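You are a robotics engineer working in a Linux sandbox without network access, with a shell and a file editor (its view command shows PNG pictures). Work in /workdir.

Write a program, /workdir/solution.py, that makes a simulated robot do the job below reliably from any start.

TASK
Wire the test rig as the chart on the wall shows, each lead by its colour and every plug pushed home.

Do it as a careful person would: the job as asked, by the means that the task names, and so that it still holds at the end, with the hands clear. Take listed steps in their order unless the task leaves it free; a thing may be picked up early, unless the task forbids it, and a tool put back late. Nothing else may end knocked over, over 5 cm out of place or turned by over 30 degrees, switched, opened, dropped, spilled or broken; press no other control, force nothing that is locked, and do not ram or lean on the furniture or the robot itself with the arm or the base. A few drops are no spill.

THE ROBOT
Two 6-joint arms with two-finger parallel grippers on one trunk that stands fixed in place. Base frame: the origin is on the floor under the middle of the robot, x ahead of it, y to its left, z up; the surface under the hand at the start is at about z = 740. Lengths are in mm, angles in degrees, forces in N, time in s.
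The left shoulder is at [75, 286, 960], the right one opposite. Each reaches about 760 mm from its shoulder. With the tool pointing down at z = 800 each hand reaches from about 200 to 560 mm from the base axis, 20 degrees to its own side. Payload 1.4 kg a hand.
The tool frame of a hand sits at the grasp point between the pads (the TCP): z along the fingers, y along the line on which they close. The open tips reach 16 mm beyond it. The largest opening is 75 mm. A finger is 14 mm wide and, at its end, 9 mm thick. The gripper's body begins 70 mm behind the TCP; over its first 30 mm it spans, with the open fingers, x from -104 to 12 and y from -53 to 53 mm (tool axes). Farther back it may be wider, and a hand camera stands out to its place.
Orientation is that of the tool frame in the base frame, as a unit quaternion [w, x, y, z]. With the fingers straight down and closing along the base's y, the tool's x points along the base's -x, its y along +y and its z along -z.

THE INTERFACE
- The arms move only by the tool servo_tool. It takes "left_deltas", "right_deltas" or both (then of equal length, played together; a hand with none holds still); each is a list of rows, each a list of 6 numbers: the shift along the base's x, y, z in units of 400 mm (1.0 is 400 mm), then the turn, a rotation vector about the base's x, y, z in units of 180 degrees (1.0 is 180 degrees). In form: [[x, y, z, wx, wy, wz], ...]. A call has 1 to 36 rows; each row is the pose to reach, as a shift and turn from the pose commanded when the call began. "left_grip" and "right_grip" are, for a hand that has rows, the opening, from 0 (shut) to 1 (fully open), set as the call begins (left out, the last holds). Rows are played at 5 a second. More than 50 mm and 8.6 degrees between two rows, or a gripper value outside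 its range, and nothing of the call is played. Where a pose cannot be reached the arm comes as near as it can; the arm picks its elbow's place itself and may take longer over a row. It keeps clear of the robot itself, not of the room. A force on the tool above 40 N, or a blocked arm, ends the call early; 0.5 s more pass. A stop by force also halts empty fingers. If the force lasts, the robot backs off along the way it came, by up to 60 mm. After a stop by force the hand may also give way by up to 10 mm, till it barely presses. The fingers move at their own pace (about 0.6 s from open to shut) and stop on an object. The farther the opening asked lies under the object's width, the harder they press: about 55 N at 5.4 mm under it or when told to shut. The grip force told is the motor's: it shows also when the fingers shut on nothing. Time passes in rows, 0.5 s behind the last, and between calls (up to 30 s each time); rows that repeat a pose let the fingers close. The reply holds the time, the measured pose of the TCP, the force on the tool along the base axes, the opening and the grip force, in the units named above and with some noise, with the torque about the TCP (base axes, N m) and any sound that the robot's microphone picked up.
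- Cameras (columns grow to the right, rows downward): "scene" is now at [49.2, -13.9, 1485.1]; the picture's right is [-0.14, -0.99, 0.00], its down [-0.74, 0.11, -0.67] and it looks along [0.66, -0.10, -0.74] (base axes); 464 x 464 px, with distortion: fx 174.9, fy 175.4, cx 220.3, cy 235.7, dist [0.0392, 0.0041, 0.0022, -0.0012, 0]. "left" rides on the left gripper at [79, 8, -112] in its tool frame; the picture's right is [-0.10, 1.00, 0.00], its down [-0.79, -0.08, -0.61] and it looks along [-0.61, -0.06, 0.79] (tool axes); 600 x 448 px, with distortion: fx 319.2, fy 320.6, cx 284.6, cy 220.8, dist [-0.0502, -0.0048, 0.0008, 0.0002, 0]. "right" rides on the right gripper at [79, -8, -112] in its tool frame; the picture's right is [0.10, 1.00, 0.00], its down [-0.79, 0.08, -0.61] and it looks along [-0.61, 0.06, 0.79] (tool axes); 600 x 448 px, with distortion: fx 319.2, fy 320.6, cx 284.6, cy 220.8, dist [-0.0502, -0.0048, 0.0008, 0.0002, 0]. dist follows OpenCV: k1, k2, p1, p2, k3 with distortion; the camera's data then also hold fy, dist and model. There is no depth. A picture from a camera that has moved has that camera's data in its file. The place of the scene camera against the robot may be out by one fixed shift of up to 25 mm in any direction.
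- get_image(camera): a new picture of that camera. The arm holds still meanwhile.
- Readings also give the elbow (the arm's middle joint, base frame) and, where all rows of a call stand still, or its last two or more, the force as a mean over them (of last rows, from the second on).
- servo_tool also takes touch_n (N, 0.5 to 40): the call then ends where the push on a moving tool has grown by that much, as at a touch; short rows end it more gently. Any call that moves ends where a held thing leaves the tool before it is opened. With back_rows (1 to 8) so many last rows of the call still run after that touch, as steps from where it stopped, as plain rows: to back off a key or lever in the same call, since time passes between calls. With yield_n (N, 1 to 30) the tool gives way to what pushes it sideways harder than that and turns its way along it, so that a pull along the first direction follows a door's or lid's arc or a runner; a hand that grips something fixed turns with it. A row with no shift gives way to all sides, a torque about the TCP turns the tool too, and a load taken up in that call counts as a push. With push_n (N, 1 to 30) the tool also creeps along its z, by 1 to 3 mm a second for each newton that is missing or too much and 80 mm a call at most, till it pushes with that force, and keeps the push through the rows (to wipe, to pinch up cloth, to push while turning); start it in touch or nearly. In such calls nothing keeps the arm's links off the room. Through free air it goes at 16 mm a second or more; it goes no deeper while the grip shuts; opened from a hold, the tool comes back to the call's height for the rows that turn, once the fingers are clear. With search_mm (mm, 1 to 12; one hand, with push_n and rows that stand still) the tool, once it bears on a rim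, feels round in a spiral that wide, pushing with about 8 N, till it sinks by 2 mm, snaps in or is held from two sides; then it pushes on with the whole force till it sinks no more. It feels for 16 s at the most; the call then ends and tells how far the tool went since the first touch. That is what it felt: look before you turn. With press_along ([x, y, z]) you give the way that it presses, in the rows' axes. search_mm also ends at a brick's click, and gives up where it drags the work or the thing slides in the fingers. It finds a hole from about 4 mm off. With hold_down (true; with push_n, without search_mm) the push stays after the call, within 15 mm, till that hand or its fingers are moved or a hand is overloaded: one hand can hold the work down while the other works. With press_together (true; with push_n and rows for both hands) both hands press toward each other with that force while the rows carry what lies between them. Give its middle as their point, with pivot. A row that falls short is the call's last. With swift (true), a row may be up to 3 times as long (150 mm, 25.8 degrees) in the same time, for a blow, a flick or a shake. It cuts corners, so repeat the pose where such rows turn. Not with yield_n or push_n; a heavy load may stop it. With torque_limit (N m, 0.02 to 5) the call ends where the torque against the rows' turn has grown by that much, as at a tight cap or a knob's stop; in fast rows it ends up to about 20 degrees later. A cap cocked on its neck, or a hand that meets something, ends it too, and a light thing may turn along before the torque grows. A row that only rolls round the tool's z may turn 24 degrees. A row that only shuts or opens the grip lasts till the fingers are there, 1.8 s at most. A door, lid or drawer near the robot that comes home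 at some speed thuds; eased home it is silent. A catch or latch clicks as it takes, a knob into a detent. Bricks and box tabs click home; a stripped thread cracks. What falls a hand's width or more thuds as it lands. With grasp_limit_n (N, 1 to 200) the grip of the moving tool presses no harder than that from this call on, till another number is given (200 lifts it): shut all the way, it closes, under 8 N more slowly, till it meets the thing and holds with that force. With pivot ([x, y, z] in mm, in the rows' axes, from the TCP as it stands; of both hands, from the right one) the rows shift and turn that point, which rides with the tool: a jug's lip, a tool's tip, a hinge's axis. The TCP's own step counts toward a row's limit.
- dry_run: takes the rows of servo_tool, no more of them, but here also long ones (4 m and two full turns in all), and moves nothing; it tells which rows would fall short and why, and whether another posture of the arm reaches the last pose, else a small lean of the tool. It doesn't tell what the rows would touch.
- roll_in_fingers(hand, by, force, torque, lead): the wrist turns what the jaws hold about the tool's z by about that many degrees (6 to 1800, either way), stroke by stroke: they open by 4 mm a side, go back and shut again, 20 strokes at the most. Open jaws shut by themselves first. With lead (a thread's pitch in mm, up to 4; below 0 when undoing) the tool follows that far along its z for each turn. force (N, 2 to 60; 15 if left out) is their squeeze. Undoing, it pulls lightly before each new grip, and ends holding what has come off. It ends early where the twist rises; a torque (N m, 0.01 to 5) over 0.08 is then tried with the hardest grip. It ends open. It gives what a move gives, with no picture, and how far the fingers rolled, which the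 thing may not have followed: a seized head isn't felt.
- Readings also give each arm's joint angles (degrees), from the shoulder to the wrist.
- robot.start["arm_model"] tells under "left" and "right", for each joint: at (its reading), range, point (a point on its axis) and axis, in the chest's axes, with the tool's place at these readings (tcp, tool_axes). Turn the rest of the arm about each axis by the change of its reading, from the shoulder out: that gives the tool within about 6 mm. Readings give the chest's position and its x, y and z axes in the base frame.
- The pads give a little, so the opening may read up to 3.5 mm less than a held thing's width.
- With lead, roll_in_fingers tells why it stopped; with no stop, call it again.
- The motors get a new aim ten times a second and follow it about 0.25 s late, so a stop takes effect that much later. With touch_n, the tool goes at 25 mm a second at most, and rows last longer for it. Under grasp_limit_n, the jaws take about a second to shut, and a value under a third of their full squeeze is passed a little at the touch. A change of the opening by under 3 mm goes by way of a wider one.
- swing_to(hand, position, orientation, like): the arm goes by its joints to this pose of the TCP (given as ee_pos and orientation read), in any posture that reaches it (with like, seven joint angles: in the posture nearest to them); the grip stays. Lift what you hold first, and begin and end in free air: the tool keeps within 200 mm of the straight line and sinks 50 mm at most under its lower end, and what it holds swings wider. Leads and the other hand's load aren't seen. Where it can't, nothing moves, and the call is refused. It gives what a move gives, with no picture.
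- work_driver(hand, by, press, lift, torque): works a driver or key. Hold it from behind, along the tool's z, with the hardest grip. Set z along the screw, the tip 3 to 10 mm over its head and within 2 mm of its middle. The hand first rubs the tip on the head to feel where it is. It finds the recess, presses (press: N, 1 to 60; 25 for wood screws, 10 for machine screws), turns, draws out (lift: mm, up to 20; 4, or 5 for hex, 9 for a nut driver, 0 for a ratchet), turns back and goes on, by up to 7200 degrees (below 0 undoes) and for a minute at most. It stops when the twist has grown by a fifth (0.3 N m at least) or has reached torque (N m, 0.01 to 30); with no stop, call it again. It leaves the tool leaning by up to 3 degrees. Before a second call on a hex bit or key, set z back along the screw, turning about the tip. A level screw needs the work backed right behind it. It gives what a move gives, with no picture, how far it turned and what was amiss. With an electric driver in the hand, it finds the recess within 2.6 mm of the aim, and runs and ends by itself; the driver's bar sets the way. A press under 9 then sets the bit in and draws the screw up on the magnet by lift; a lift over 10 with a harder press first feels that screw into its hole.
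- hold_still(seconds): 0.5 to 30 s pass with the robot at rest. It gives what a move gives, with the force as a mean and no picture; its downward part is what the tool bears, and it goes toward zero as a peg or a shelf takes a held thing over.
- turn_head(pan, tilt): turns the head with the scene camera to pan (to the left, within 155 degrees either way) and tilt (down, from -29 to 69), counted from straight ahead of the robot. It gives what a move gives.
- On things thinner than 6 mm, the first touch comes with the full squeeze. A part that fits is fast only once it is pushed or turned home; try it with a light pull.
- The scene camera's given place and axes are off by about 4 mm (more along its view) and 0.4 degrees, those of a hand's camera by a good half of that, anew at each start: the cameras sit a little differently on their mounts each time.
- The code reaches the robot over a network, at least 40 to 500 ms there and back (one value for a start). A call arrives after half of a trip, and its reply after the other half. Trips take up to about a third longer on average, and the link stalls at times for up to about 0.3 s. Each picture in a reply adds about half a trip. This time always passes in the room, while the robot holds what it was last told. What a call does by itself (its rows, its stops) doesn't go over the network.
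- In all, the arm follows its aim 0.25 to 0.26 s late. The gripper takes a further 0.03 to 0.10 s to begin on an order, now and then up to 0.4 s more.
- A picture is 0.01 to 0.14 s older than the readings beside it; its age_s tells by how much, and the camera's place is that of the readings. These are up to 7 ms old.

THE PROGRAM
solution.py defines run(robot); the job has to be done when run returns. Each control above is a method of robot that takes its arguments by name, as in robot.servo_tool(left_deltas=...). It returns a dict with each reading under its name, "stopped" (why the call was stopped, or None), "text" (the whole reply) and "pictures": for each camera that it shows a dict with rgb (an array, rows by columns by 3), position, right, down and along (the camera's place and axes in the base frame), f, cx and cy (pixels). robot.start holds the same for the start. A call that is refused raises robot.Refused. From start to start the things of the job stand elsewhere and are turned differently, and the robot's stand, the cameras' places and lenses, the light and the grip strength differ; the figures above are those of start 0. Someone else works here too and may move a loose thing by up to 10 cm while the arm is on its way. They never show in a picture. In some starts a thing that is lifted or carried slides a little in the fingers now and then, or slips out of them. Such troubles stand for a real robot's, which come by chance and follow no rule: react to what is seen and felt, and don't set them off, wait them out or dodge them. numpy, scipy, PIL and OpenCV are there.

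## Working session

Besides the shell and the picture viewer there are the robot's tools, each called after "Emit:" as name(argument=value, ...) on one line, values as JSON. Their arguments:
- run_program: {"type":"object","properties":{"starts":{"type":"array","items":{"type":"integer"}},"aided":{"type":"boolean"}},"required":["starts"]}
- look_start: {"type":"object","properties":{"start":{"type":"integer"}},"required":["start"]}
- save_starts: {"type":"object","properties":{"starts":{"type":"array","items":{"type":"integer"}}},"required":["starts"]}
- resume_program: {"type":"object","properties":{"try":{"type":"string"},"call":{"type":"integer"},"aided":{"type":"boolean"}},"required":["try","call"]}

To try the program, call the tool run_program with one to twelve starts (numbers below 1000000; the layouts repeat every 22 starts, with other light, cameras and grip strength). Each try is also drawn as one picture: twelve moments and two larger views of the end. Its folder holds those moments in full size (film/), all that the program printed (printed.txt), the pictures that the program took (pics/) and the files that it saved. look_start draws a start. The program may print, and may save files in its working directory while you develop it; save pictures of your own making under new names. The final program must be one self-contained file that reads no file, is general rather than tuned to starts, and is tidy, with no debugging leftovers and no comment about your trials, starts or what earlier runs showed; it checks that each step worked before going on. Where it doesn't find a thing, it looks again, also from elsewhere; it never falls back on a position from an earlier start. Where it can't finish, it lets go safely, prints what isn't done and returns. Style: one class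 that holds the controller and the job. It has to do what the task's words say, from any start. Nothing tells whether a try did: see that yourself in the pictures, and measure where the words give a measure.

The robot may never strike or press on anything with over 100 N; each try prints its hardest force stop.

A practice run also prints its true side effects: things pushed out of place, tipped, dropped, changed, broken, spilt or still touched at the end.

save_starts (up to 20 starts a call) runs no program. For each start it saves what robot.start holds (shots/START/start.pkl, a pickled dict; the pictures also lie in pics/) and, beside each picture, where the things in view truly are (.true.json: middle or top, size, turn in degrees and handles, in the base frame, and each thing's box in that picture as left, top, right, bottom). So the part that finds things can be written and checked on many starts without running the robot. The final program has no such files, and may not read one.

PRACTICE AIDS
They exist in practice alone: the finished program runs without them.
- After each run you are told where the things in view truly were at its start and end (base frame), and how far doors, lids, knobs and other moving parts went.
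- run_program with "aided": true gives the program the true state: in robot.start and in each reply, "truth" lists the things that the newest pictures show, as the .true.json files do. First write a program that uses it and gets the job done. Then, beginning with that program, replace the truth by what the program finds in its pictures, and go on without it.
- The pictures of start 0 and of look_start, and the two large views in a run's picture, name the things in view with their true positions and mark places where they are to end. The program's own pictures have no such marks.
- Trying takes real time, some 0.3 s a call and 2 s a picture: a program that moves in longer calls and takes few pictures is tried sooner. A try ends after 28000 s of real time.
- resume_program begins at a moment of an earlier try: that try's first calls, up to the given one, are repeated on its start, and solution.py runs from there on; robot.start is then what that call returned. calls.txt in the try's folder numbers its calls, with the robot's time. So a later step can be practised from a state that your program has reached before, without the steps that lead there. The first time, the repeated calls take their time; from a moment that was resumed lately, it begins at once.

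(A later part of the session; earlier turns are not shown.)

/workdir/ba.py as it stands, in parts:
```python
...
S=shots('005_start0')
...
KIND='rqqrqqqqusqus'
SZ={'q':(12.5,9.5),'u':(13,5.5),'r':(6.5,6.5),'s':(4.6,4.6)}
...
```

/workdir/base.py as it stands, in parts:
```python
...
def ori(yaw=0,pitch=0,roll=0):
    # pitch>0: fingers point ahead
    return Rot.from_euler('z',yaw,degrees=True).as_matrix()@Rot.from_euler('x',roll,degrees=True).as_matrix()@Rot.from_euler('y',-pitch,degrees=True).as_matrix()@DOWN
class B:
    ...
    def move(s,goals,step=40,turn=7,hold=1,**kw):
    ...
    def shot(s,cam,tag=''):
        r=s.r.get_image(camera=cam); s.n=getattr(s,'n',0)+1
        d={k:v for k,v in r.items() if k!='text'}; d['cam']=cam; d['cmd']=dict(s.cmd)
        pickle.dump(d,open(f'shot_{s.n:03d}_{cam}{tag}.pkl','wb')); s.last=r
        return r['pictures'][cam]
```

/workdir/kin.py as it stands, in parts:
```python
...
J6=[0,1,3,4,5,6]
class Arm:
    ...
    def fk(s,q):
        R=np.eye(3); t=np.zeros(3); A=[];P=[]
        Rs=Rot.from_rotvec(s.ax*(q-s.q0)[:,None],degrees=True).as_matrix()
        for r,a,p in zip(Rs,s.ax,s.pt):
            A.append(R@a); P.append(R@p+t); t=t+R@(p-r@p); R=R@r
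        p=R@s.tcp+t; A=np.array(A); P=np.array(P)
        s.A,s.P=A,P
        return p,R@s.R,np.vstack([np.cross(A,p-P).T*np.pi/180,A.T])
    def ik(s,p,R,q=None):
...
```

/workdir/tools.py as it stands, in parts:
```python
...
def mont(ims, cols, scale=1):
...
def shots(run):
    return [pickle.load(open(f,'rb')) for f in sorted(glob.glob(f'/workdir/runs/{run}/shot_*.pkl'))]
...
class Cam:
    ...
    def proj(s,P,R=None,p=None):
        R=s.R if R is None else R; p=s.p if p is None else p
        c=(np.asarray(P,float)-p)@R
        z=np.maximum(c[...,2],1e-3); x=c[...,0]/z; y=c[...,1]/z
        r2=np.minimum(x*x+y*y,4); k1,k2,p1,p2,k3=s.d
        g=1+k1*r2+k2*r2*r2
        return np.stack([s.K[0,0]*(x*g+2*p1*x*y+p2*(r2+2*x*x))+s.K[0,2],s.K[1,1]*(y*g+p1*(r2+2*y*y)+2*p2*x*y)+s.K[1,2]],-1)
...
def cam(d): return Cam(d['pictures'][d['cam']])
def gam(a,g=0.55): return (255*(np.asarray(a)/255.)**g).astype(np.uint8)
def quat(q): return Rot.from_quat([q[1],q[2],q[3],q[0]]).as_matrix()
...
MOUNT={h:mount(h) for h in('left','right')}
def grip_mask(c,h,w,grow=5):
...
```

```bash
cd /workdir; cat > ba3.py <<'E'
from ba import *
from kin import Arm
np.set_printoptions(suppress=True,precision=2,linewidth=160)
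P,o,D=pickle.load(open('tmp/ba.pkl','rb'))
names='dev0 devp dw dtop dbot hw htop hbot railx railz hdepth'.split()
m0=np.array([218,86,36,35,-35.5,154,33.5,-35.5,-8,-37,90.])
def model(m):
    dev0,devp,dw,dtop,dbot,hw,htop,hbot,railx,railz,hd=m
    ys=np.r_[dev0+devp*np.array([2,1,0]),42*np.arange(3,-4,-1),-dev0-devp*np.arange(3)]
    P=[];N=[];T=[];pol=[];tag=[]
    def line(a,b,n,nr,pl,tg):
        a=np.array(a,float);b=np.array(b,float)
        for t in (np.arange(n)+.5)/n: P.append(a+(b-a)*t);T.append((b-a)/np.linalg.norm(b-a));N.append(nr);pol.append(pl);tag.append(tg)
    for y,k in zip(ys,KIND):
        w,h=np.array(SZ[k])/2+.2
        if k in'rs':
            for a in np.arange(12)*np.pi/6: P.append([0,y+w*np.cos(a),w*np.sin(a)]);N.append([0,np.cos(a),np.sin(a)]);T.append([0,-np.sin(a),np.cos(a)]);pol.append(1);tag.append('s'+k)
        else:
            for s in(1,-1):
                line([0,y-w+1,s*h],[0,y+w-1,s*h],4,[0,0,s],1,'h'+k); line([0,y+s*w,-h+1],[0,y+s*w,h-1],3,[0,s,0],1,'v'+k)
    for y,w,t,b,n in [(y,dw,dtop,dbot,10) for y in ys[[0,1,2,10,11,12]]]+[(0,hw,htop,hbot,40)]:
        hub=y==0
        line([0,y-w+4,t],[0,y+w-4,t],n,[0,0,1],1,'top'+'dh'[int(hub)]); line([0,y-w+4,b],[0,y+w-4,b],n,[0,0,-1],-1 if hub else 1,'bot'+'dh'[int(hub)])
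        for s in(1,-1): line([1,y+s*w,b+4],[1,y+s*w,t-4],10,[0,s,0],0,'side'+'dh'[int(hub)])
    line([hd,-hw+5,htop+1],[hd,hw-5,htop+1],30,[1,0,0],-1,'back')
    return np.array(P),np.array(N,float),np.array(T),np.array(pol),np.array(tag)
def measure(c,R,p,M,L):
    P,N,T,pol,tag=M
    uv=c.proj(P,R,p); t=c.proj(P+T*.1,R,p)-uv; t/=np.linalg.norm(t,axis=1)[:,None]
    n=t[:,::-1]*[1,-1]; n*=np.sign(((c.proj(P+N*.1,R,p)-uv)*n).sum(1))[:,None]
    s=np.arange(-L-1,L+1.01,.5)
    Q=(uv[:,None,None]+n[:,None,None]*s[None,:,None,None]+t[:,None,None]*np.array([-1,0,1.])[None,None,:,None]).astype(np.float32).reshape(len(P),-1,2)
    v=cv2.remap(c.lg,Q[...,0],Q[...,1],cv2.INTER_CUBIC).reshape(len(P),len(s),3,3).mean(2)
    ok=cv2.remap(c.free,Q[...,0],Q[...,1],cv2.INTER_NEAREST).all(1)&((P-p)@R[:,2]>30)
    g=v[:,2:]-v[:,:-2]; s=s[1:-1]
    g=np.where(pol[:,None]==0,np.sqrt((g**2).mean(2)),g.mean(2)*pol[:,None])
    k=np.argmax(g[:,1:-1]*np.exp(-.5*(s[1:-1]/L)**2),1)+1; i=np.arange(len(P))
    a,b,d=g[i,k-1],g[i,k],g[i,k+1]
    off=s[k]+.25*np.clip((a-d)/np.minimum(a-2*b+d,-1e-6),-2,2)
    ok&=(b>0.04)&(b>=a-.01)&(b>=d-.01)
    return ok,uv+n*off[:,None],n,np.minimum(b/.12,1)
cs={}
for i,d in D.items():
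    if i==10: continue
    c=cam(S[i]); c.free=(~grip_mask(c,S[i]['cam'],W[i],3)).astype(np.uint8); c.lg=np.sqrt(c.rgb.astype(np.float32))/4; c.d6=d.copy(); cs[i]=c
def pose(c,d): return Rot.from_rotvec(d[:3],degrees=True).as_matrix()@c.R,c.p+d[3:]-o
m=m0.copy()
for it,L in enumerate((5,4,3,2,2,2,2)):
    M=model(m)
    E={i:measure(c,*pose(c,c.d6),M,L) for i,c in cs.items()}
    if it<2:
        pass
    dM=[(model(m+np.eye(len(m))[k]*.01)[0]-M[0])/.01 for k in range(len(m))]; dM=np.array(dM)
    def res(x,raw=False):
        Pm=M[0]+np.tensordot(x[:len(m)],dM,1); r=[]
        for (i,c),d in zip(cs.items(),x[len(m):].reshape(-1,6)):
            ok,uv,n,w=E[i]
            e=((c.proj(Pm[ok],*pose(c,d))-uv[ok])*n[ok]).sum(1)
            r+=[e] if raw else [e*w[ok]/.4,d[:3]/5,d[3:]/20]
        return np.concatenate(r+([] if raw else[x[:len(m)]/5]))
    s=least_squares(res,np.r_[m*0,np.concatenate([c.d6 for c in cs.values()])],loss='cauchy',max_nfev=8)
    m=m+s.x[:len(m)]
    for c,d in zip(cs.values(),s.x[len(m):].reshape(-1,6)): c.d6=d
    print(dict(zip(names,m.round(2).tolist())))
r=res(s.x,True); tg=np.concatenate([M[4][E[i][0]] for i in cs])
for t in sorted(set(tg)): e=r[tg==t]; print(t,len(e),round(np.median(e),2),round(1.48*np.median(abs(e-np.median(e))),2),end=' | ')
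print()
pickle.dump({i:pose(c,c.d6) for i,c in cs.items()},open('tmp/poses.pkl','wb'))
print(np.array([np.r_[i,c.d6] for i,c in cs.items()]).round(1))
E
time python3 ba3.py
```

```text
{'dev0': 218.37, 'devp': 85.33, 'dw': 36.05, 'dtop': 33.67, 'dbot': -36.1, 'hw': 154.57, 'htop': 33.27, 'hbot': -34.94, 'railx': -8.0, 'railz': -37.0, 'hdepth': 89.22}
{'dev0': 218.66, 'devp': 85.74, 'dw': 36.21, 'dtop': 33.65, 'dbot': -36.19, 'hw': 154.7, 'htop': 33.25, 'hbot': -34.86, 'railx': -8.0, 'railz': -37.0, 'hdepth': 78.77}
{'dev0': 218.69, 'devp': 85.73, 'dw': 36.18, 'dtop': 33.63, 'dbot': -36.2, 'hw': 154.69, 'htop': 33.22, 'hbot': -34.87, 'railx': -8.0, 'railz': -37.0, 'hdepth': 78.56}
{'dev0': 218.75, 'devp': 85.7, 'dw': 36.14, 'dtop': 33.72, 'dbot': -36.39, 'hw': 154.68, 'htop': 33.3, 'hbot': -35.04, 'railx': -8.0, 'railz': -37.0, 'hdepth': 73.3}
{'dev0': 218.77, 'devp': 85.69, 'dw': 36.1, 'dtop': 33.71, 'dbot': -36.41, 'hw': 154.7, 'htop': 33.29, 'hbot': -35.06, 'railx': -8.0, 'railz': -37.0, 'hdepth': 73.13}
{'dev0': 218.8, 'devp': 85.77, 'dw': 36.09, 'dtop': 33.72, 'dbot': -36.41, 'hw': 154.71, 'htop': 33.29, 'hbot': -35.06, 'railx': -8.0, 'railz': -37.0, 'hdepth': 73.26}
{'dev0': 218.76, 'devp': 85.77, 'dw': 36.04, 'dtop': 33.7, 'dbot': -36.41, 'hw': 154.66, 'htop': 33.27, 'hbot': -35.07, 'railx': -8.0, 'railz': -37.0, 'hdepth': 73.19}
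back 325 -0.0 0.16 | botd 573 0.0 0.11 | both 770 0.0 0.13 | hq 653 0.46 0.3 | hu 168 0.15 0.26 | sided 884 0.02 0.65 | sideh 300 -0.02 0.45 | sr 216 0.37 0.29 | ss 212 0.52 0.23 | topd 335 0.03 0.27 | toph 456 0.01 0.14 | vq 505 -0.11 0.26 | vu 129 -0.07 0.21 | 
[[  1.    1.2   1.8  -2.2   4.5  18.9   3.6]
 [  3.    1.4   1.9  -2.2   5.3  17.    3. ]
 [  4.    2.8   1.2  -2.2   4.5  13.3   1.8]
 [  5.    1.9   1.9  -2.2   5.7  14.2   1.9]
 [  6.    2.2   2.2  -2.4   7.   12.9   1.5]
 [  7.    2.2   1.5  -2.2   7.1  11.4   1.2]
 [  8.    2.6   2.1  -2.2   7.2   9.8   0.6]
 [  9.    2.5   1.3  -2.2   7.6   8.7  -0.4]
 [ 11.    5.1   3.4  -2.2   1.3  12.5 -13.8]
 [ 12.    3.1   1.8  -2.3   7.3   6.1  -3.7]
 [ 13.    3.2   2.1  -2.    9.9   7.3  -3.7]
 [ 14.    3.2   2.   -2.    9.6   6.9  -3.4]
 [ 15.    3.2   2.1  -2.    9.5   6.6  -3.4]
 [ 16.    0.3  -1.5  -0.4  -7.4 -22.5   5.9]
 [ 17.    0.2  -1.1  -0.4  -5.9 -22.4   4.3]
 [ 18.    0.4  -1.5  -0.5  -7.2 -18.6   5.2]
 [ 19.    0.2  -1.1  -0.5  -5.7 -18.2   4.3]
 [ 20.    0.7  -1.4  -0.2  -6.3 -15.5   5.6]
 [ 21.    0.7  -1.   -0.   -5.1 -13.6   4.5]
 [ 22.    0.6  -1.3  -0.4  -7.4 -10.6   5. ]
 [ 23.    0.7  -0.9  -0.1  -6.1  -8.6   4.4]
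 [ 24.    0.7  -1.1  -0.5  -7.7  -5.9   4.7]
 [ 25.    0.9  -0.9   0.1  -6.4  -6.    2.9]
 [ 26.    0.7  -1.1  -0.5  -7.2  -2.3   4.2]
 [ 27.    0.8  -0.6  -0.1  -6.1  -1.    3.1]
 [ 28.    0.7  -0.3  -0.3  -6.3  -3.3   3.1]
 [ 29.    0.7  -0.3  -0.3  -6.1  -3.2   3.3]
 [ 30.    0.8  -0.3  -0.3  -6.2  -3.    3.4]]
real	1m3.651s
user	1m14.382s
sys	0m0.660s
```

```bash
cd /workdir; cat > armfit.py <<'E'
from ba import *
from kin import Arm
from base import ori
np.set_printoptions(suppress=True,precision=2,linewidth=170)
PO=pickle.load(open('tmp/poses.pkl','rb')); PO.pop(11); PO.pop(4)
st=pickle.load(open('shots/0/start.pkl','rb')); A={h:Arm(st,h) for h in('left','right')}
rec=[]
for i,(R,p) in PO.items():
    h=S[i]['cam']; c=cam(S[i]); Rm,pm=MOUNT[h]
    Rt=c.R@Rm.T; pt=c.p-Rt@pm; a=A[h]
    q,e=a.ik(pt,Rt,np.array([30,30,90,20,90,30.])); _,_,J=a.fk(q)
    m=[1.5,1.0,.5,.4,.4]; cg=[(a.P[1]+a.P[2])/2,(a.P[2]+a.P[3])/2,a.P[3],a.P[4],a.P[5]+Rt[:,2]*50]
    tau=np.array([sum(mm*np.cross(g-a.P[j],[0,0,-9.81e-3])@a.A[j] for k,(mm,g) in enumerate(zip(m,cg)) if k+1>=j) for j in range(6)])
    rec.append((i,h,q,tau,R,p,pt,Rt))
def res(x,raw=False):
    sc=x[0]; o=x[1:4]; Rz=Rot.from_euler('z',x[4],degrees=True).as_matrix(); r=[]
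    for i,h,q,tau,R,p,pt,Rt in rec:
        k=h=='right'; Rm,pm=MOUNT[h]
        p0,R0,_=A[h].fk(q); p1,R1,_=A[h].fk(q+x[5+6*k:11+6*k]+x[17:23]*tau)
        p1=p1-p0+pt; R1=R1@R0.T@Rt
        e=np.r_[p1+R1@(pm+x[23+3*k:26+3*k])-(o+Rz@p*sc),Rot.from_matrix(R1@Rm@(Rz@R).T).as_rotvec(degrees=True)]
        r.append(e if raw else e/[.7,.7,1,.2,.3,.2])
    return np.array(r) if raw else np.r_[np.concatenate(r),x[5:17]/2,x[17:23]/.3,x[23:]/1.5]
s=least_squares(res,np.r_[1,560,-105,778,np.zeros(25)],loss='soft_l1')
x=s.x; print('scale',x[0],'pitch',42*x[0],'rig',x[1:5],'\ndq',x[5:11],x[11:17],'\ncomp',x[17:23],'mount',x[23:])
r=res(x,True); print(r.std(0)); print(np.c_[[k[0] for k in rec],r,[k[2] for k in rec]][::2])
E
python3 armfit.py
```

```text
scale 0.9533459524980382 pitch 40.040530004917606 rig [559.01 -80.8  780.22   2.09] 
dq [-2.22 -0.95  0.62  1.38  0.   -2.53] [ 1.88 -0.81 -0.36 -1.01 -0.34  0.25] 
comp [ 0.    0.09  0.04  0.29 -0.04 -0.  ] mount [-1.51 -0.2   2.24 -2.44  0.16 -0.75]
[0.74 0.78 0.83 0.11 0.25 0.15]
[[  1.    -0.07  -0.86   0.48   0.06   0.26  -0.08  10.72  24.15 110.39  25.53  93.99   9.95]
 [  5.     0.17  -0.16   1.05  -0.05   0.1   -0.08  28.68  34.98  95.63  32.88  99.33  26.88]
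 [  7.    -0.32   0.14   1.29  -0.04   0.35  -0.04  36.21  41.2   82.2   40.08 102.06  34.35]
 [  9.     0.41  -0.04   1.72  -0.07   0.52  -0.05  42.45  52.69  61.09  50.83 103.97  40.57]
 [ 13.    -0.79  -0.42  -0.19  -0.08  -0.33  -0.03  47.    68.54  45.33  44.28 111.56  42.36]
 [ 15.    -0.51   0.25  -0.52  -0.09  -0.33  -0.11  47.26  68.49  45.53  44.26 112.07  42.72]
 [ 17.     0.13   0.3   -0.84  -0.05  -0.04   0.1  -14.64  33.7  108.55   9.08  83.31 -13.08]
 [ 19.     0.38  -0.37  -0.63   0.06   0.05   0.23  -6.06  32.05 111.03   7.37  87.33  -5.35]
 [ 21.    -0.    -0.62  -0.48  -0.15  -0.05  -0.24   4.6   31.37 111.31   6.74  91.99   4.39]
 [ 23.     0.85  -1.5   -0.7   -0.06  -0.03  -0.17  14.55  33.48 108.79   8.4   96.56  12.94]
 [ 25.     0.79  -0.38   0.57  -0.06   0.13  -0.37  23.56  37.31 101.54  13.75 100.94  20.86]
 [ 27.     0.54  -1.45   0.21   0.05   0.01  -0.22  31.71  43.46  89.13  20.55 104.49  28.45]
 [ 29.    -0.57   0.59  -0.63   0.17  -0.31   0.    32.89  42.22  95.44  18.17 105.48  29.34]]
```

```bash
cd /workdir; python3 -c "
from tools import *
S=shots('005_start0')
def crop(d,P,r=60):
    c=cam(d); u,v=c.proj(np.array(P,float)).astype(int); a=cv2.copyMakeBorder(c.rgb,r,r,r,r,0)[max(v,0):max(v,0)+2*r,max(u,0):max(u,0)+2*r]
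    return gam(a[::-1,::-1,::-1],0.7)
def ld(n):
    p=json.load(open(f'runs/004_start0/pics/{n}.json')); p['rgb']=cv2.imread(f'runs/004_start0/pics/{n}.png')[:,:,::-1]
    return {'cam':'x','pictures':{'x':p}}
L=ld('015_left'); R=ld('021_right'); L2=ld('012_left')
ims=[crop(L,[397,-46,746]),crop(L,[350,-47,746]),crop(L,[411,-161,746]),crop(R,[411,-161,746]),crop(R,[397,-46,746]),crop(R,[350,-47,746]),crop(S[15],[496,-142,746]),crop(S[2],[479,286,746])]
cv2.imwrite('tmp/a.png',mont(ims,4,3.6))
"
```

```text
(no output)
```

View /workdir/tmp/a.png

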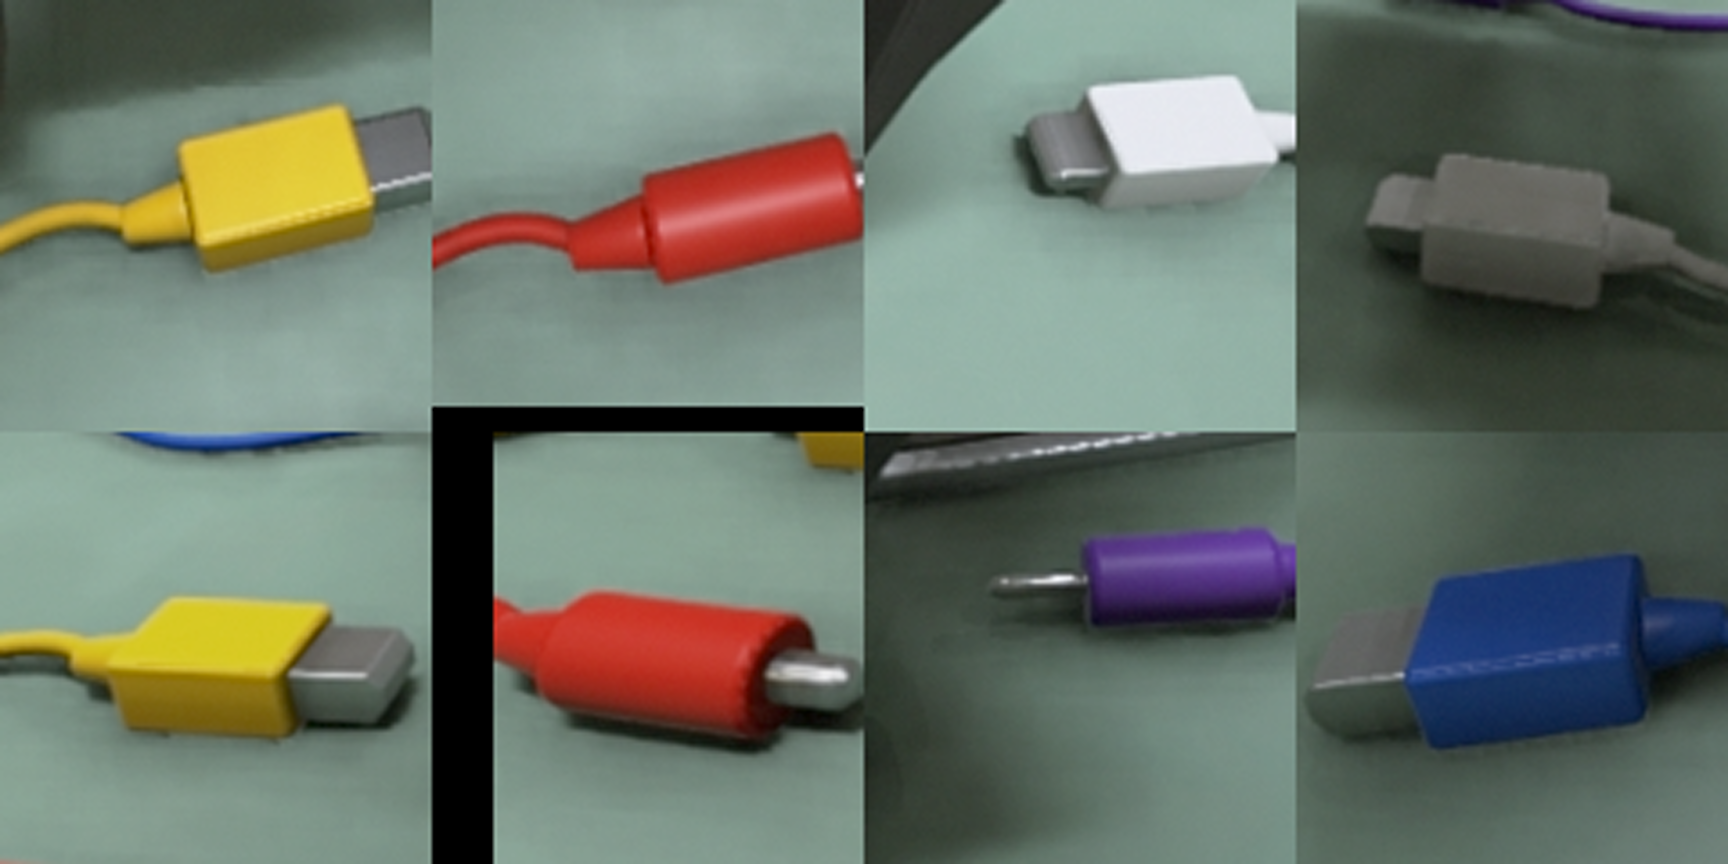

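```bash
cd /workdir; df -h . | tail -1; cat base.py > solution.py; cat >> solution.py <<'E'
def run(robot):
    b=B(robot); log=[]
    def mv(tag,p,o,**k):
        r=b.move({'left':(p,o)},**k); log.append((tag,np.array(p,float),o,{k:v for k,v in r.items() if k not in('pictures','truth')})); return r
    b.move({'left':([250,480,1000],ori()),'right':([250,-480,1000],ori())})
    o=ori(0,30)
    mv('a',[400,60,850],o,left_grip=0.2)
    p=np.array([510,40,795.]); mv('a',p,o,hold=1)
    for k in range(4): mv('hold',p,o,hold=2)
    for ax in (0,1,2):
        for d in (1,2,3,4,6,8,6,4,2,0,-2,-4,-6,-8,-4,0):
            mv(f'ax{ax}',p+np.eye(3)[ax]*d,o,hold=2)
            if d in(8,-8,0): b.shot('left',f'_{ax}_{d}')
    p=np.array([430,130,790.]); mv('b',p,o,left_grip=0.4)
    for z in (775,765,760,757,754,751,748,745,742,739,745,751,757,765):
        r=mv('down',[430,130,z],o,hold=3)
        if z in(765,757,751,739): b.shot('left',f'_z{z}')
        if r['stopped']: break
    mv('up',[430,130,800],o)
    pickle.dump(log,open('log.pkl','wb'))
E
```

```text
/dev/vda        252G  1.5G   80G   2% /
```

Emit:
run_program(starts=[0])

```text
start 0: the program ran to its end; ended at 95 s after 90 calls; force stops 0; side effects: none; picture: runs/006_start0/film.png
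truly, at the start (base frame, mm): red lead middle [342.0, 127.0, 743.0]; red plug middle [334.0, 302.0, 746.0], turned 2.0 degrees; red plug middle [350.0, -47.0, 746.0], turned -178.0 degrees; yellow lead middle [383.0, 130.0, 743.0]; yellow plug middle [369.0, 306.0, 746.0], turned 5.0 degrees; yellow plug middle [397.0, -46.0, 746.0], turned -175.0 degrees; blue lead middle [479.0, 110.0, 743.0]; blue plug middle [479.0, 286.0, 746.0], turned 0.0 degrees; blue plug middle [478.0, -67.0, 746.0], turned 180.0 degrees; green lead middle [313.0, -274.0, 743.0]; green plug middle [295.0, -98.0, 746.0], turned 6.0 degrees; green plug middle [330.0, -450.0, 746.0], turned -174.0 degrees; white lead middle [394.0, -335.0, 743.0]; white plug middle [411.0, -161.0, 746.0], turned -6.0 degrees; white plug middle [377.0, -509.0, 746.0], turned 174.0 degrees; purple lead middle [457.0, -314.0, 743.0]
truly, at the end (base frame, mm): red lead middle [342.0, 127.0, 743.0]; red plug middle [334.0, 302.0, 746.0], turned 2.0 degrees; red plug middle [350.0, -47.0, 746.0], turned -178.0 degrees; yellow lead middle [383.0, 130.0, 743.0]; yellow plug middle [369.0, 306.0, 746.0], turned 5.0 degrees; yellow plug middle [397.0, -46.0, 746.0], turned -175.0 degrees; blue lead middle [479.0, 110.0, 743.0]; blue plug middle [479.0, 286.0, 746.0], turned 0.0 degrees; blue plug middle [478.0, -67.0, 746.0], turned 180.0 degrees; green lead middle [313.0, -274.0, 743.0]; green plug middle [295.0, -98.0, 746.0], turned 6.0 degrees; green plug middle [330.0, -450.0, 746.0], turned -174.0 degrees; white lead middle [394.0, -335.0, 743.0]; white plug middle [411.0, -161.0, 746.0], turned -6.0 degrees; white plug middle [377.0, -509.0, 746.0], turned 174.0 degrees; purple lead middle [457.0, -314.0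, 743.0]
```

```bash
cd /workdir; cat > an1.py <<'E'
from kin import *
import sys
np.set_printoptions(suppress=True,precision=1,linewidth=170)
L=pickle.load(open(sys.argv[1],'rb')); a=Arm(pickle.load(open('shots/0/start.pkl','rb')),'left')
f=lambda v,n=1:' '.join(f'{x:5.{n}f}' for x in v)
for tag,p,o,r in L:
    q=np.array(r['left_joint angles'])[J6]; pm=np.array(r['left_ee_pos']); Rm=quat(r['left_orientation'])
    qc,_=a.ik(p,o,q); qm,_=a.ik(pm,Rm,q)
    print(tag,f(p,0),'|',f(pm-p),'|',f(qm-qc,2),'|',f(r['left_ft_force'],0),r['stopped'] or '')
E
python3 an1.py runs/006_start0/log.pkl
```

```text
a   400    60   850 |  -3.5   5.6   3.6 | -0.43 -1.14  0.54  1.18 -0.38 -0.25 |    -5     4     0 
a   510    40   795 |   1.0  -1.1   3.9 |  0.16 -0.43  0.01 -0.06  0.41  0.22 |    -6     3     0 
hold   510    40   795 |   1.0  -1.1   3.9 |  0.16 -0.43  0.01 -0.06  0.41  0.22 |    -6     3     0 
hold   510    40   795 |   1.1  -1.1   4.0 |  0.15 -0.42 -0.03 -0.03  0.41  0.22 |    -5     3     1 
hold   510    40   795 |   1.2  -1.1   4.0 |  0.17 -0.48  0.14 -0.25  0.49  0.20 |    -5     4     0 
hold   510    40   795 |   1.3  -1.1   4.0 |  0.16 -0.47  0.11 -0.24  0.48  0.20 |    -5     4     1 
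ax0   511    40   795 |   0.3  -1.0   3.5 |  0.21 -0.40  0.02  0.09  0.50  0.40 |    -4     4     1 
ax0   512    40   795 |   0.3  -0.8   3.3 |  0.19 -0.41  0.09  0.01  0.47  0.26 |    -4     3     1 
ax0   513    40   795 |   0.7  -0.6   3.0 |  0.14 -0.33  0.02  0.01  0.47  0.34 |    -6     3     0 
ax0   514    40   795 |   0.5  -1.2   3.9 |  0.21 -0.38 -0.11  0.20  0.50  0.40 |    -5     3     0 
ax0   516    40   795 |  -0.2  -1.8   3.6 |  0.31 -0.41  0.00  0.14  0.55  0.50 |    -5     3     1 
ax0   518    40   795 |   0.1  -1.6   4.5 |  0.29 -0.53  0.06  0.09  0.57  0.34 |    -5     3     1 
ax0   516    40   795 |   2.1  -1.6   4.6 |  0.17 -0.18 -0.61  0.36  0.51  0.22 |    -0    -1     0 
ax0   514    40   795 |   2.2  -1.3   2.6 |  0.11  0.24 -1.02  0.69  0.42  0.23 |     1    -1    -0 
ax0   512    40   795 |   0.5   1.0  -1.4 | -0.03  0.44 -0.56  0.51  0.27 -0.04 |     2    -3     0 
ax0   510    40   795 |  -0.4   1.7  -4.6 | -0.02  0.78 -0.49  0.44  0.35  0.00 |     3    -1    -0 
ax0   508    40   795 |  -0.7   2.3  -6.6 | -0.06  1.18 -0.88  0.85  0.32 -0.09 |     5    -2    -0 
ax0   506    40   795 |  -0.6   2.8  -6.9 | -0.15  1.12 -0.67  0.63  0.19 -0.16 |     5    -4    -1 
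ax0   504    40   795 |  -0.4   3.5  -6.5 | -0.26  1.09 -0.74  0.80  0.08 -0.23 |     5    -2    -2 
ax0   502    40   795 |  -0.1   3.4  -6.7 | -0.25  1.11 -0.69  0.63  0.14 -0.25 |     6    -2    -1 
ax0   506    40   795 |  -3.1   3.4  -6.0 | -0.06  0.39  0.53  0.02  0.22  0.03 |    -2     1     0 
ax0   510    40   795 |  -0.8   0.3   0.8 |  0.08 -0.28  0.34 -0.09  0.22  0.14 |    -4     2    -0 
ax1   510    41   795 |  -0.3   0.1   1.0 |  0.07 -0.20  0.16  0.00  0.26  0.24 |    -4     2    -1 
ax1   510    42   795 |  -0.2  -0.9   1.0 |  0.17 -0.07 -0.09  0.14  0.30  0.33 |    -3     2    -1 
ax1   510    43   795 |   0.1  -1.5   1.0 |  0.24  0.11 -0.42  0.37  0.42  0.38 |    -2     1     0 
ax1   510    44   795 |   0.2  -2.3   1.0 |  0.31  0.22 -0.63  0.48  0.46  0.45 |     1    -1     1 
ax1   510    46   795 |  -0.2  -2.9   0.0 |  0.43  0.38 -0.70  0.48  0.56  0.44 |     3    -3     0 
ax1   510    48   795 |  -1.3  -1.2  -2.9 |  0.31  0.66 -0.66  0.67  0.47  0.41 |     3    -3    -1 
ax1   510    46   795 |  -1.4   0.6  -2.9 |  0.14  0.44 -0.24  0.43  0.40  0.25 |    -1    -0    -1 
ax1   510    44   795 |  -1.6   1.2  -2.3 |  0.08  0.14  0.22  0.07  0.32  0.07 |    -2     1    -1 
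ax1   510    42   795 |  -1.1   1.2  -0.9 |  0.04 -0.03  0.23  0.06  0.26  0.01 |    -3     3    -1 
ax1   510    40   795 |   1.0   1.7   1.6 | -0.12 -0.24  0.13 -0.05  0.27 -0.20 |    -4     3    -0 
ax1   510    38   795 |   1.1   3.2   2.0 | -0.31 -0.49  0.51 -0.27  0.09 -0.36 |    -4     3     0 
ax1   510    36   795 |   1.9   3.3   3.3 | -0.40 -0.56  0.32 -0.10 -0.02 -0.33 |    -4     4     1 
ax1   510    34   795 |   0.7   2.2   3.1 | -0.21 -0.62  0.48 -0.15  0.06 -0.15 |    -4     3     1 
ax1   510    32   795 |   1.4   2.0   3.7 | -0.27 -0.59  0.29 -0.08 -0.08 -0.31 |    -4     3     0 
ax1   510    36   795 |   1.8  -1.2   3.6 |  0.02 -0.10 -0.60  0.40  0.04 -0.04 |     1    -0    -1 
ax1   510    40   795 |   0.0  -1.9  -0.2 |  0.21  0.36 -0.66  0.50  0.16  0.31 |     2    -2     1 
ax2   510    40   796 |  -1.0  -0.8  -2.4 |  0.18  0.53 -0.52  0.54  0.25  0.44 |     3    -2     0 
ax2   510    40   797 |  -1.5  -0.6  -3.7 |  0.19  0.54 -0.23  0.23  0.23  0.34 |     3    -2    -2 
ax2   510    40   798 |  -1.5  -0.6  -4.6 |  0.19  0.64 -0.18  0.09  0.23  0.34 |     1    -2    -0 
ax2   510    40   799 |  -1.5  -0.6  -5.6 |  0.19  0.74 -0.12 -0.07  0.23  0.34 |     2    -1    -2 
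ax2   510    40   801 |  -1.5  -0.3  -7.4 |  0.14  0.95 -0.10 -0.22  0.15  0.32 |     3    -2    -2 
ax2   510    40   803 |  -3.4   0.5  -9.8 |  0.19  1.06  0.16 -0.15  0.17  0.31 |     1    -1    -2 
ax2   510    40   801 |  -3.3   0.5  -7.7 |  0.18  0.88 -0.02  0.21  0.16  0.30 |     1    -1    -1 
ax2   510    40   799 |  -3.3   0.4  -5.8 |  0.19  0.71 -0.17  0.52  0.16  0.31 |    -1    -1    -0 
ax2   510    40   797 |  -3.0   0.0  -3.8 |  0.20  0.47 -0.17  0.58  0.14  0.30 |     2    -0     0 
ax2   510    40   795 |  -1.7  -1.0  -1.3 |  0.25  0.31 -0.40  0.63  0.25  0.38 |     2    -2     0 
ax2   510    40   793 |  -0.7  -1.2   0.7 |  0.18  0.06 -0.33  0.46  0.15  0.29 |     1    -1     1 
ax2   510    40   791 |   0.0  -1.4   2.5 |  0.16 -0.16 -0.29  0.40  0.18  0.35 |     2    -2     0 
ax2   510    40   789 |   0.4  -1.7   4.2 |  0.19 -0.31 -0.39  0.53  0.27  0.34 |     1    -0     1 
ax2   510    40   787 |   1.2  -3.3   6.5 |  0.25 -0.38 -0.78  0.80  0.16  0.40 |     0    -0     1 
ax2   510    40   791 |   1.3  -2.8   2.6 |  0.20 -0.02 -0.47  0.11  0.13  0.35 |    -0     1     1 
ax2   510    40   795 |  -0.1  -2.2  -1.7 |  0.28  0.26  0.01 -0.42  0.28  0.30 |    -1     0     0 
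b   430   130   790 |   0.2  -1.2  -4.0 |  0.26  0.99 -0.63  0.23  0.42  0.47 |     3    -3    -2 
down   430   130   775 |   4.6  -3.1   5.8 |  0.23 -0.49 -0.52 -0.02  0.47  0.46 |    -0    -0     2 
down   430   130   765 |   3.1  -2.6   4.1 |  0.24 -0.33 -0.43  0.11  0.40  0.42 |     0    -1     2 
down   430   130   760 |   2.7  -2.5   5.4 |  0.31 -0.59 -0.41  0.41  0.53  0.46 |     1    -0     2 
down   430   130   757 |   2.4  -2.7   5.1 |  0.31 -0.60 -0.28  0.25  0.43  0.48 |    -1    -0     2 
down   430   130   754 |   2.6  -2.6   6.3 |  0.30 -0.83 -0.23  0.33  0.50  0.56 |    -1    -1     3 
down   430   130   751 |   2.6  -2.7   9.1 |  0.32 -1.30 -0.30  0.86  0.48  0.46 |    -2     0     5 
down   430   130   748 |   2.6  -2.8  11.8 |  0.33 -1.76 -0.36  1.39  0.49  0.47 |    -1     0     8 
down   430   130   745 |   2.9  -2.4  14.5 |  0.25 -2.23 -0.41  1.87  0.42  0.29 |    -4     1     9 
down   430   130   742 |   2.8  -2.5  17.2 |  0.27 -2.71 -0.43  2.38  0.43  0.31 |    -4     1    12 
down   430   130   739 |   2.8  -2.5  20.0 |  0.27 -3.21 -0.46  2.91  0.43  0.31 |    -5     2    14 
down   430   130   745 |   2.9  -2.4  14.3 |  0.25 -2.20 -0.40  1.81  0.40  0.17 |    -4     1    12 
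down   430   130   751 |   3.0  -2.3   8.8 |  0.23 -1.23 -0.31  0.76  0.39  0.16 |    -4     1     8 
down   430   130   757 |   2.8  -2.3   3.4 |  0.24 -0.32 -0.16 -0.30  0.39  0.16 |    -2     0     2 
down   430   130   765 |   1.6  -1.4  -4.0 |  0.18  0.82  0.05 -1.28  0.31  0.17 |     1    -1    -2 
up   430   130   800 |  -4.2   1.6  -4.7 |  0.18  0.38  0.47  0.04  0.28  0.11 |    -1     1    -2 
```

```bash
cd /workdir; cat > an2.py <<'E'
from kin import *
import sys
np.set_printoptions(suppress=True,precision=2,linewidth=170)
L=pickle.load(open(sys.argv[1],'rb')); a=Arm(pickle.load(open('shots/0/start.pkl','rb')),'left')
D=[];T=[]
for tag,p,o,r in L[1:]:
    q=np.array(r['left_joint angles'])[J6]; pm=np.array(r['left_ee_pos']); Rm=quat(r['left_orientation'])
    qc,_=a.ik(p,o,q); qm,_=a.ik(pm,Rm,q); _,_,J=a.fk(qm)
    T.append(J[:3].T@np.array(r['left_ft_force'])*180/np.pi/1000+J[3:].T@np.array(r['left_torque'])); D.append(qm-qc)
D=np.array(D);T=np.array(T)
for j in range(6):
    k=np.polyfit(np.radians(D[:,j]),T[:,j],1); print(j,k,np.corrcoef(D[:,j],T[:,j])[0,1])
print(np.c_[D,T][-15:-3])
E
python3 an2.py runs/006_start0/log.pkl
```

```text
0 [56.56 -0.07] 0.5030426038607038
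1 [48.18 -0.12] 0.631576357976632
2 [149.54   0.69] 0.7891336827833245
3 [-23.27   0.3 ] -0.31599820163874437
4 [-6.89  0.04] -0.15740050497151298
5 [10.66 -0.04] 0.4347041640352384
[[ 0.23 -0.49 -0.52 -0.02  0.47  0.46  0.07 -0.82 -0.55 -0.16  0.01  0.07]
 [ 0.24 -0.33 -0.43  0.11  0.4   0.42  0.27 -0.77 -0.73 -0.27 -0.07  0.09]
 [ 0.31 -0.59 -0.41  0.41  0.53  0.46  0.06 -0.77 -0.71 -0.26  0.06 -0.01]
 [ 0.31 -0.6  -0.28  0.25  0.43  0.48  0.29 -0.71 -0.24  0.03  0.01  0.03]
 [ 0.3  -0.83 -0.23  0.33  0.5   0.56  0.58 -1.02 -0.38  0.01 -0.19  0.06]
 [ 0.32 -1.3  -0.3   0.86  0.48  0.46  0.33 -1.48 -0.26  0.19 -0.09 -0.01]
 [ 0.33 -1.76 -0.36  1.39  0.49  0.47  0.16 -2.66 -1.25 -0.21  0.02  0.05]
 [ 0.25 -2.23 -0.41  1.87  0.42  0.29  0.22 -2.82 -0.64  0.21  0.02 -0.04]
 [ 0.27 -2.71 -0.43  2.38  0.43  0.31  0.39 -3.79 -1.15  0.1  -0.05 -0.03]
 [ 0.27 -3.21 -0.46  2.91  0.43  0.31  0.32 -4.34 -1.16  0.2   0.02 -0.04]
 [ 0.25 -2.2  -0.4   1.81  0.4   0.17  0.27 -3.9  -1.1   0.09 -0.02  0.02]
 [ 0.23 -1.23 -0.31  0.76  0.39  0.16  0.18 -2.56 -0.53  0.13 -0.01  0.02]]
```

```bash
cd /workdir; cat base.py > solution.py; cat >> solution.py <<'E'
def run(robot):
    b=B(robot); log=[]
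    def mv(tag,p,o,**k):
        r=b.move({'left':(p,o)},**k); log.append((tag,np.array(p,float),o,{k:v for k,v in r.items() if k not in('pictures','truth')})); return r
    b.move({'left':([250,480,1000],ori()),'right':([250,-480,1000],ori())})
    o=ori(0,35)
    mv('a',[400,60,850],o,left_grip=0.0)
    mv('a',[520,20,785],o)
    for x in (535,540,545,550,555,560,565,570,580,590,570,550,530):
        r=mv('fw',[x,20,785],o,hold=3)
        if x in(535,570,590): b.shot('left',f'_x{x}')
        if r['stopped']: break
    mv('a',[540,20,785],o)
    r=mv('push',[540,20,785],o,hold=15,push_n=8,press_along=[1,0,0]); print(r['text'][:900]); b.shot('left','_push')
    r=mv('after',[540,20,785],o,hold=3); print(r['text'][:200])
    r=mv('after',[500,20,785],o,hold=3); print(r['text'][:200])
    pickle.dump(log,open('log.pkl','wb'))
E
```

```text
(no output)
```

Emit:
run_program(starts=[0])

```text
start 0: the program ran to its end; ended at 34 s after 25 calls; force stops 0; side effects: none; picture: runs/007_start0/film.png
truly, at the start (base frame, mm): red lead middle [342.0, 127.0, 743.0]; red plug middle [334.0, 302.0, 746.0], turned 2.0 degrees; red plug middle [350.0, -47.0, 746.0], turned -178.0 degrees; yellow lead middle [383.0, 130.0, 743.0]; yellow plug middle [369.0, 306.0, 746.0], turned 5.0 degrees; yellow plug middle [397.0, -46.0, 746.0], turned -175.0 degrees; blue lead middle [479.0, 110.0, 743.0]; blue plug middle [479.0, 286.0, 746.0], turned 0.0 degrees; blue plug middle [478.0, -67.0, 746.0], turned 180.0 degrees; green lead middle [313.0, -274.0, 743.0]; green plug middle [295.0, -98.0, 746.0], turned 6.0 degrees; green plug middle [330.0, -450.0, 746.0], turned -174.0 degrees; white lead middle [394.0, -335.0, 743.0]; white plug middle [411.0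, -161.0, 746.0], turned -6.0 degrees; white plug middle [377.0, -509.0, 746.0], turned 174.0 degrees; purple lead middle [457.0, -314.0, 743.0]
truly, at the end (base frame, mm): red lead middle [342.0, 127.0, 743.0]; red plug middle [350.0, -47.0, 746.0], turned -178.0 degrees; yellow lead middle [383.0, 130.0, 743.0]; yellow plug middle [397.0, -46.0, 746.0], turned -175.0 degrees; blue lead middle [479.0, 110.0, 743.0]; blue plug middle [478.0, -67.0, 746.0], turned 180.0 degrees; green lead middle [313.0, -274.0, 743.0]; green plug middle [295.0, -98.0, 746.0], turned 6.0 degrees; green plug middle [330.0, -450.0, 746.0], turned -174.0 degrees; white lead middle [394.0, -335.0, 743.0]; white plug middle [411.0, -161.0, 746.0], turned -6.0 degrees; white plug middle [377.0, -509.0, 746.0], turned 174.0 degrees; purple lead middle [457.0, -314.0, 743.0]; purple plug middle [496.0, -142.0, 746.0], turned -13.0 degrees; purple plug middle [418.0, -487.0, 746.0], turned 167.0 degrees; cloth tray middle [323.0, -717.0, 752.0], turned -90.0 degrees
clock: 31.2
left_ee_pos: [527.1, 20.7, 787.0]
left_orientation: [0.258, 0.021, 0.966, 0.016]
left_ft_force: [-14.0, 4.3, 4.9]
left_mean force: [-15.63, 6.66, 4.98]
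left_torque: [-0.16, -0.56, -0.05]
left_grip_width: 0.2
left_finger_force: 29.9
left_joint angles: [34.0, 56.6, 0.0, 66.8, 31.6, 107.1, 27.6]
left_elbow: [259.1, 165.6, 1106.6]
right_ee_pos: [249.5, -480.0, 1002.3]
right_orientation: [-0.001, 0.002, 1.0, -0.003]
right_ft_force: [0.8, 0.6, 1.1]
right_mean force: [0.72, 0.18, 1.0]
right_torque: [-0.01, 0.08, -0.01]
right_grip_width: 74.8
right_finger_force: 0.0
right_joint angles: [-37.4, 4.9, 0.0, 94.4, 80.5, 90.4, -37.3]
right_elbow: [92.7, -329.1, 1222.7]
left joints allow a turn about the tool's z of: [150.0, -90.0]
chest position: [-0.3, 0.1, 960.1]
chest axes: [[1.0, 0.0, 0.0003], [0.0, 1.0, 0.0], [-0.0003, 0.0, 1.0]]
head pan, tilt: [-8.3, 48.1]
clock: 32.8
left_ee_pos: [527.1, 20.6, 787.0]
left_orientation: [0.258, 0.021, 0.966, 0.015]
left_ft_force: [-13.9, 4.5, 5.4]
left_mean force: [-14.15, 4.82, 5.82]
left_torque: [-0.17, -0.6, -0.04]
le
clock: 34.2
left_ee_pos: [518.8, 21.5, 779.3]
left_orientation: [0.297, 0.002, 0.955, -0.003]
left_ft_force: [4.2, -3.3, -0.6]
left_mean force: [6.01, -3.85, -0.64]
left_torque: [-0.04, 0.05, -0.08]
l
```

```bash
cd /workdir; python3 an1.py runs/007_start0/log.pkl; python3 an2.py runs/007_start0/log.pkl | tail -12
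```

```text
a   400    60   850 |  -3.3   6.0   3.7 | -0.63 -1.42  0.82  0.91 -0.81 -0.47 |    -3     3     0 
a   520    20   785 |   0.4  -1.3   3.5 |  0.18 -0.62  0.61 -0.68  0.36  0.31 |    -6     4     1 
fw   535    20   785 |  -7.8  -0.8   2.7 |  0.54 -1.04  1.02  0.93  0.09  0.20 |    -9     4     1 
fw   540    20   785 | -12.8  -0.6   2.6 |  0.76 -1.27  1.09  2.15 -0.03  0.40 |    -9     4     2 
fw   545    20   785 | -17.6  -0.1   2.6 |  0.91 -1.56  1.31  3.19 -0.30  0.41 |   -10     4     3 
fw   550    20   785 | -22.9  -0.3   1.7 |  1.20 -1.40  0.80  4.93 -0.37  0.47 |   -11     4     4 
fw   555    20   785 | -28.0   0.1   2.0 |  1.34 -2.03  1.72  5.28 -0.75  0.33 |   -14     5     5 
fw   560    20   785 | -32.7   1.0   2.4 |  1.42 -2.15  1.52  6.78 -1.09  0.08 |   -15     5     5 
fw   565    20   785 | -37.7   1.5   3.3 |  1.56 -2.27  1.21  8.42 -1.41 -0.12 |   -17     6     7 
fw   570    20   785 | -42.9   2.0   3.8 |  1.70 -2.57  1.43  9.54 -1.71 -0.23 |   -18     6     7 
fw   580    20   785 | -52.8   2.4   4.9 |  2.05 -2.62  0.82 12.55 -2.14 -0.31 |   -20     7     9 
fw   590    20   785 | -62.7   3.4   6.0 |  2.30 -3.13  1.23 14.68 -2.63 -0.40 |   -20     6    10 
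fw   570    20   785 | -42.7   1.2   4.8 |  1.43 -1.65 -0.85 11.71 -2.74  0.05 |    -5    -3     9 
fw   550    20   785 | -22.9  -0.3   2.2 |  0.78 -1.13 -0.11  5.97 -1.85 -0.00 |    -0    -3     6 
fw   530    20   785 |  -3.0  -2.0   0.2 | -0.03  0.02 -0.48  1.09 -1.34 -0.28 |     4    -3     2 
a   540    20   785 | -12.9  -1.2   0.1 |  0.56 -1.09  1.30  1.65 -0.96  0.06 |    -9     5     2 
push   540    20   785 | -12.9   0.7   2.0 |  0.35  1.52 -5.30  9.10 -1.34 -0.92 |   -14     4     5 
after   540    20   785 | -12.9   0.6   2.0 |  0.33  1.47 -5.21  8.99 -1.44 -0.93 |   -14     4     5 
after   500    20   785 |  18.8   1.5  -5.7 | -1.64  3.58 -5.45  1.58 -1.38 -1.56 |     4    -3    -1 
[[ 0.91 -1.56  1.31  3.19 -0.3   0.41  0.74  0.3   2.55  2.1   0.07 -0.09]
 [ 1.2  -1.4   0.8   4.93 -0.37  0.47  0.91 -0.23  2.23  2.02  0.01 -0.08]
 [ 1.34 -2.03  1.72  5.28 -0.75  0.33  1.55 -0.63  2.66  2.57 -0.15 -0.1 ]
 [ 1.42 -2.15  1.52  6.78 -1.09  0.08  1.8  -0.69  2.71  2.7  -0.2  -0.1 ]
 [ 1.56 -2.27  1.21  8.42 -1.41 -0.12  1.91 -1.28  2.72  3.04 -0.21 -0.19]
 [ 1.7  -2.57  1.43  9.54 -1.71 -0.23  2.03 -1.11  2.88  3.21 -0.24 -0.2 ]
 [ 2.05 -2.62  0.82 12.55 -2.14 -0.31  2.55 -2.07  2.58  3.62 -0.34 -0.19]
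 [ 2.3  -3.13  1.23 14.68 -2.63 -0.4   3.13 -2.91  1.88  3.56 -0.51 -0.14]
 [ 1.43 -1.65 -0.85 11.71 -2.74  0.05  2.61 -4.67 -2.16 -0.05 -0.49  0.2 ]
 [ 0.78 -1.13 -0.11  5.97 -1.85 -0.    1.37 -3.76 -2.59 -0.94 -0.21  0.15]
 [-0.03  0.02 -0.48  1.09 -1.34 -0.28  0.49 -1.83 -2.31 -1.36 -0.16  0.11]
 [ 0.56 -1.09  1.3   1.65 -0.96  0.06  0.22  0.25  2.27  1.8   0.07 -0.11]]
```

```bash
cd /workdir
python3 -c "
from tools import *
ims=[]
for s in range(0,24,2):
    d=pickle.load(open(f'shots/{s}/start.pkl','rb'))
    for h in('left','right'):
        c=Cam(d['pictures'][h]); a=gam(c.rgb[:,:,::-1],.6).copy()
        uv=c.proj(np.array([[6,38.8,14],[6,-38.8,14.]]),*MOUNT[h])
        for u,v in uv:
            u,v=int(u),int(v); b=cv2.resize(a[v-12:v+18,u-15:u+15],None,fx=4,fy=4,interpolation=cv2.INTER_CUBIC); cv2.circle(b,(62,50),2,(0,0,255),-1); ims.append(b[::-1,::-1])
cv2.imwrite('tmp/a.png',mont(ims,12))
"
```

```text
(no output)
```

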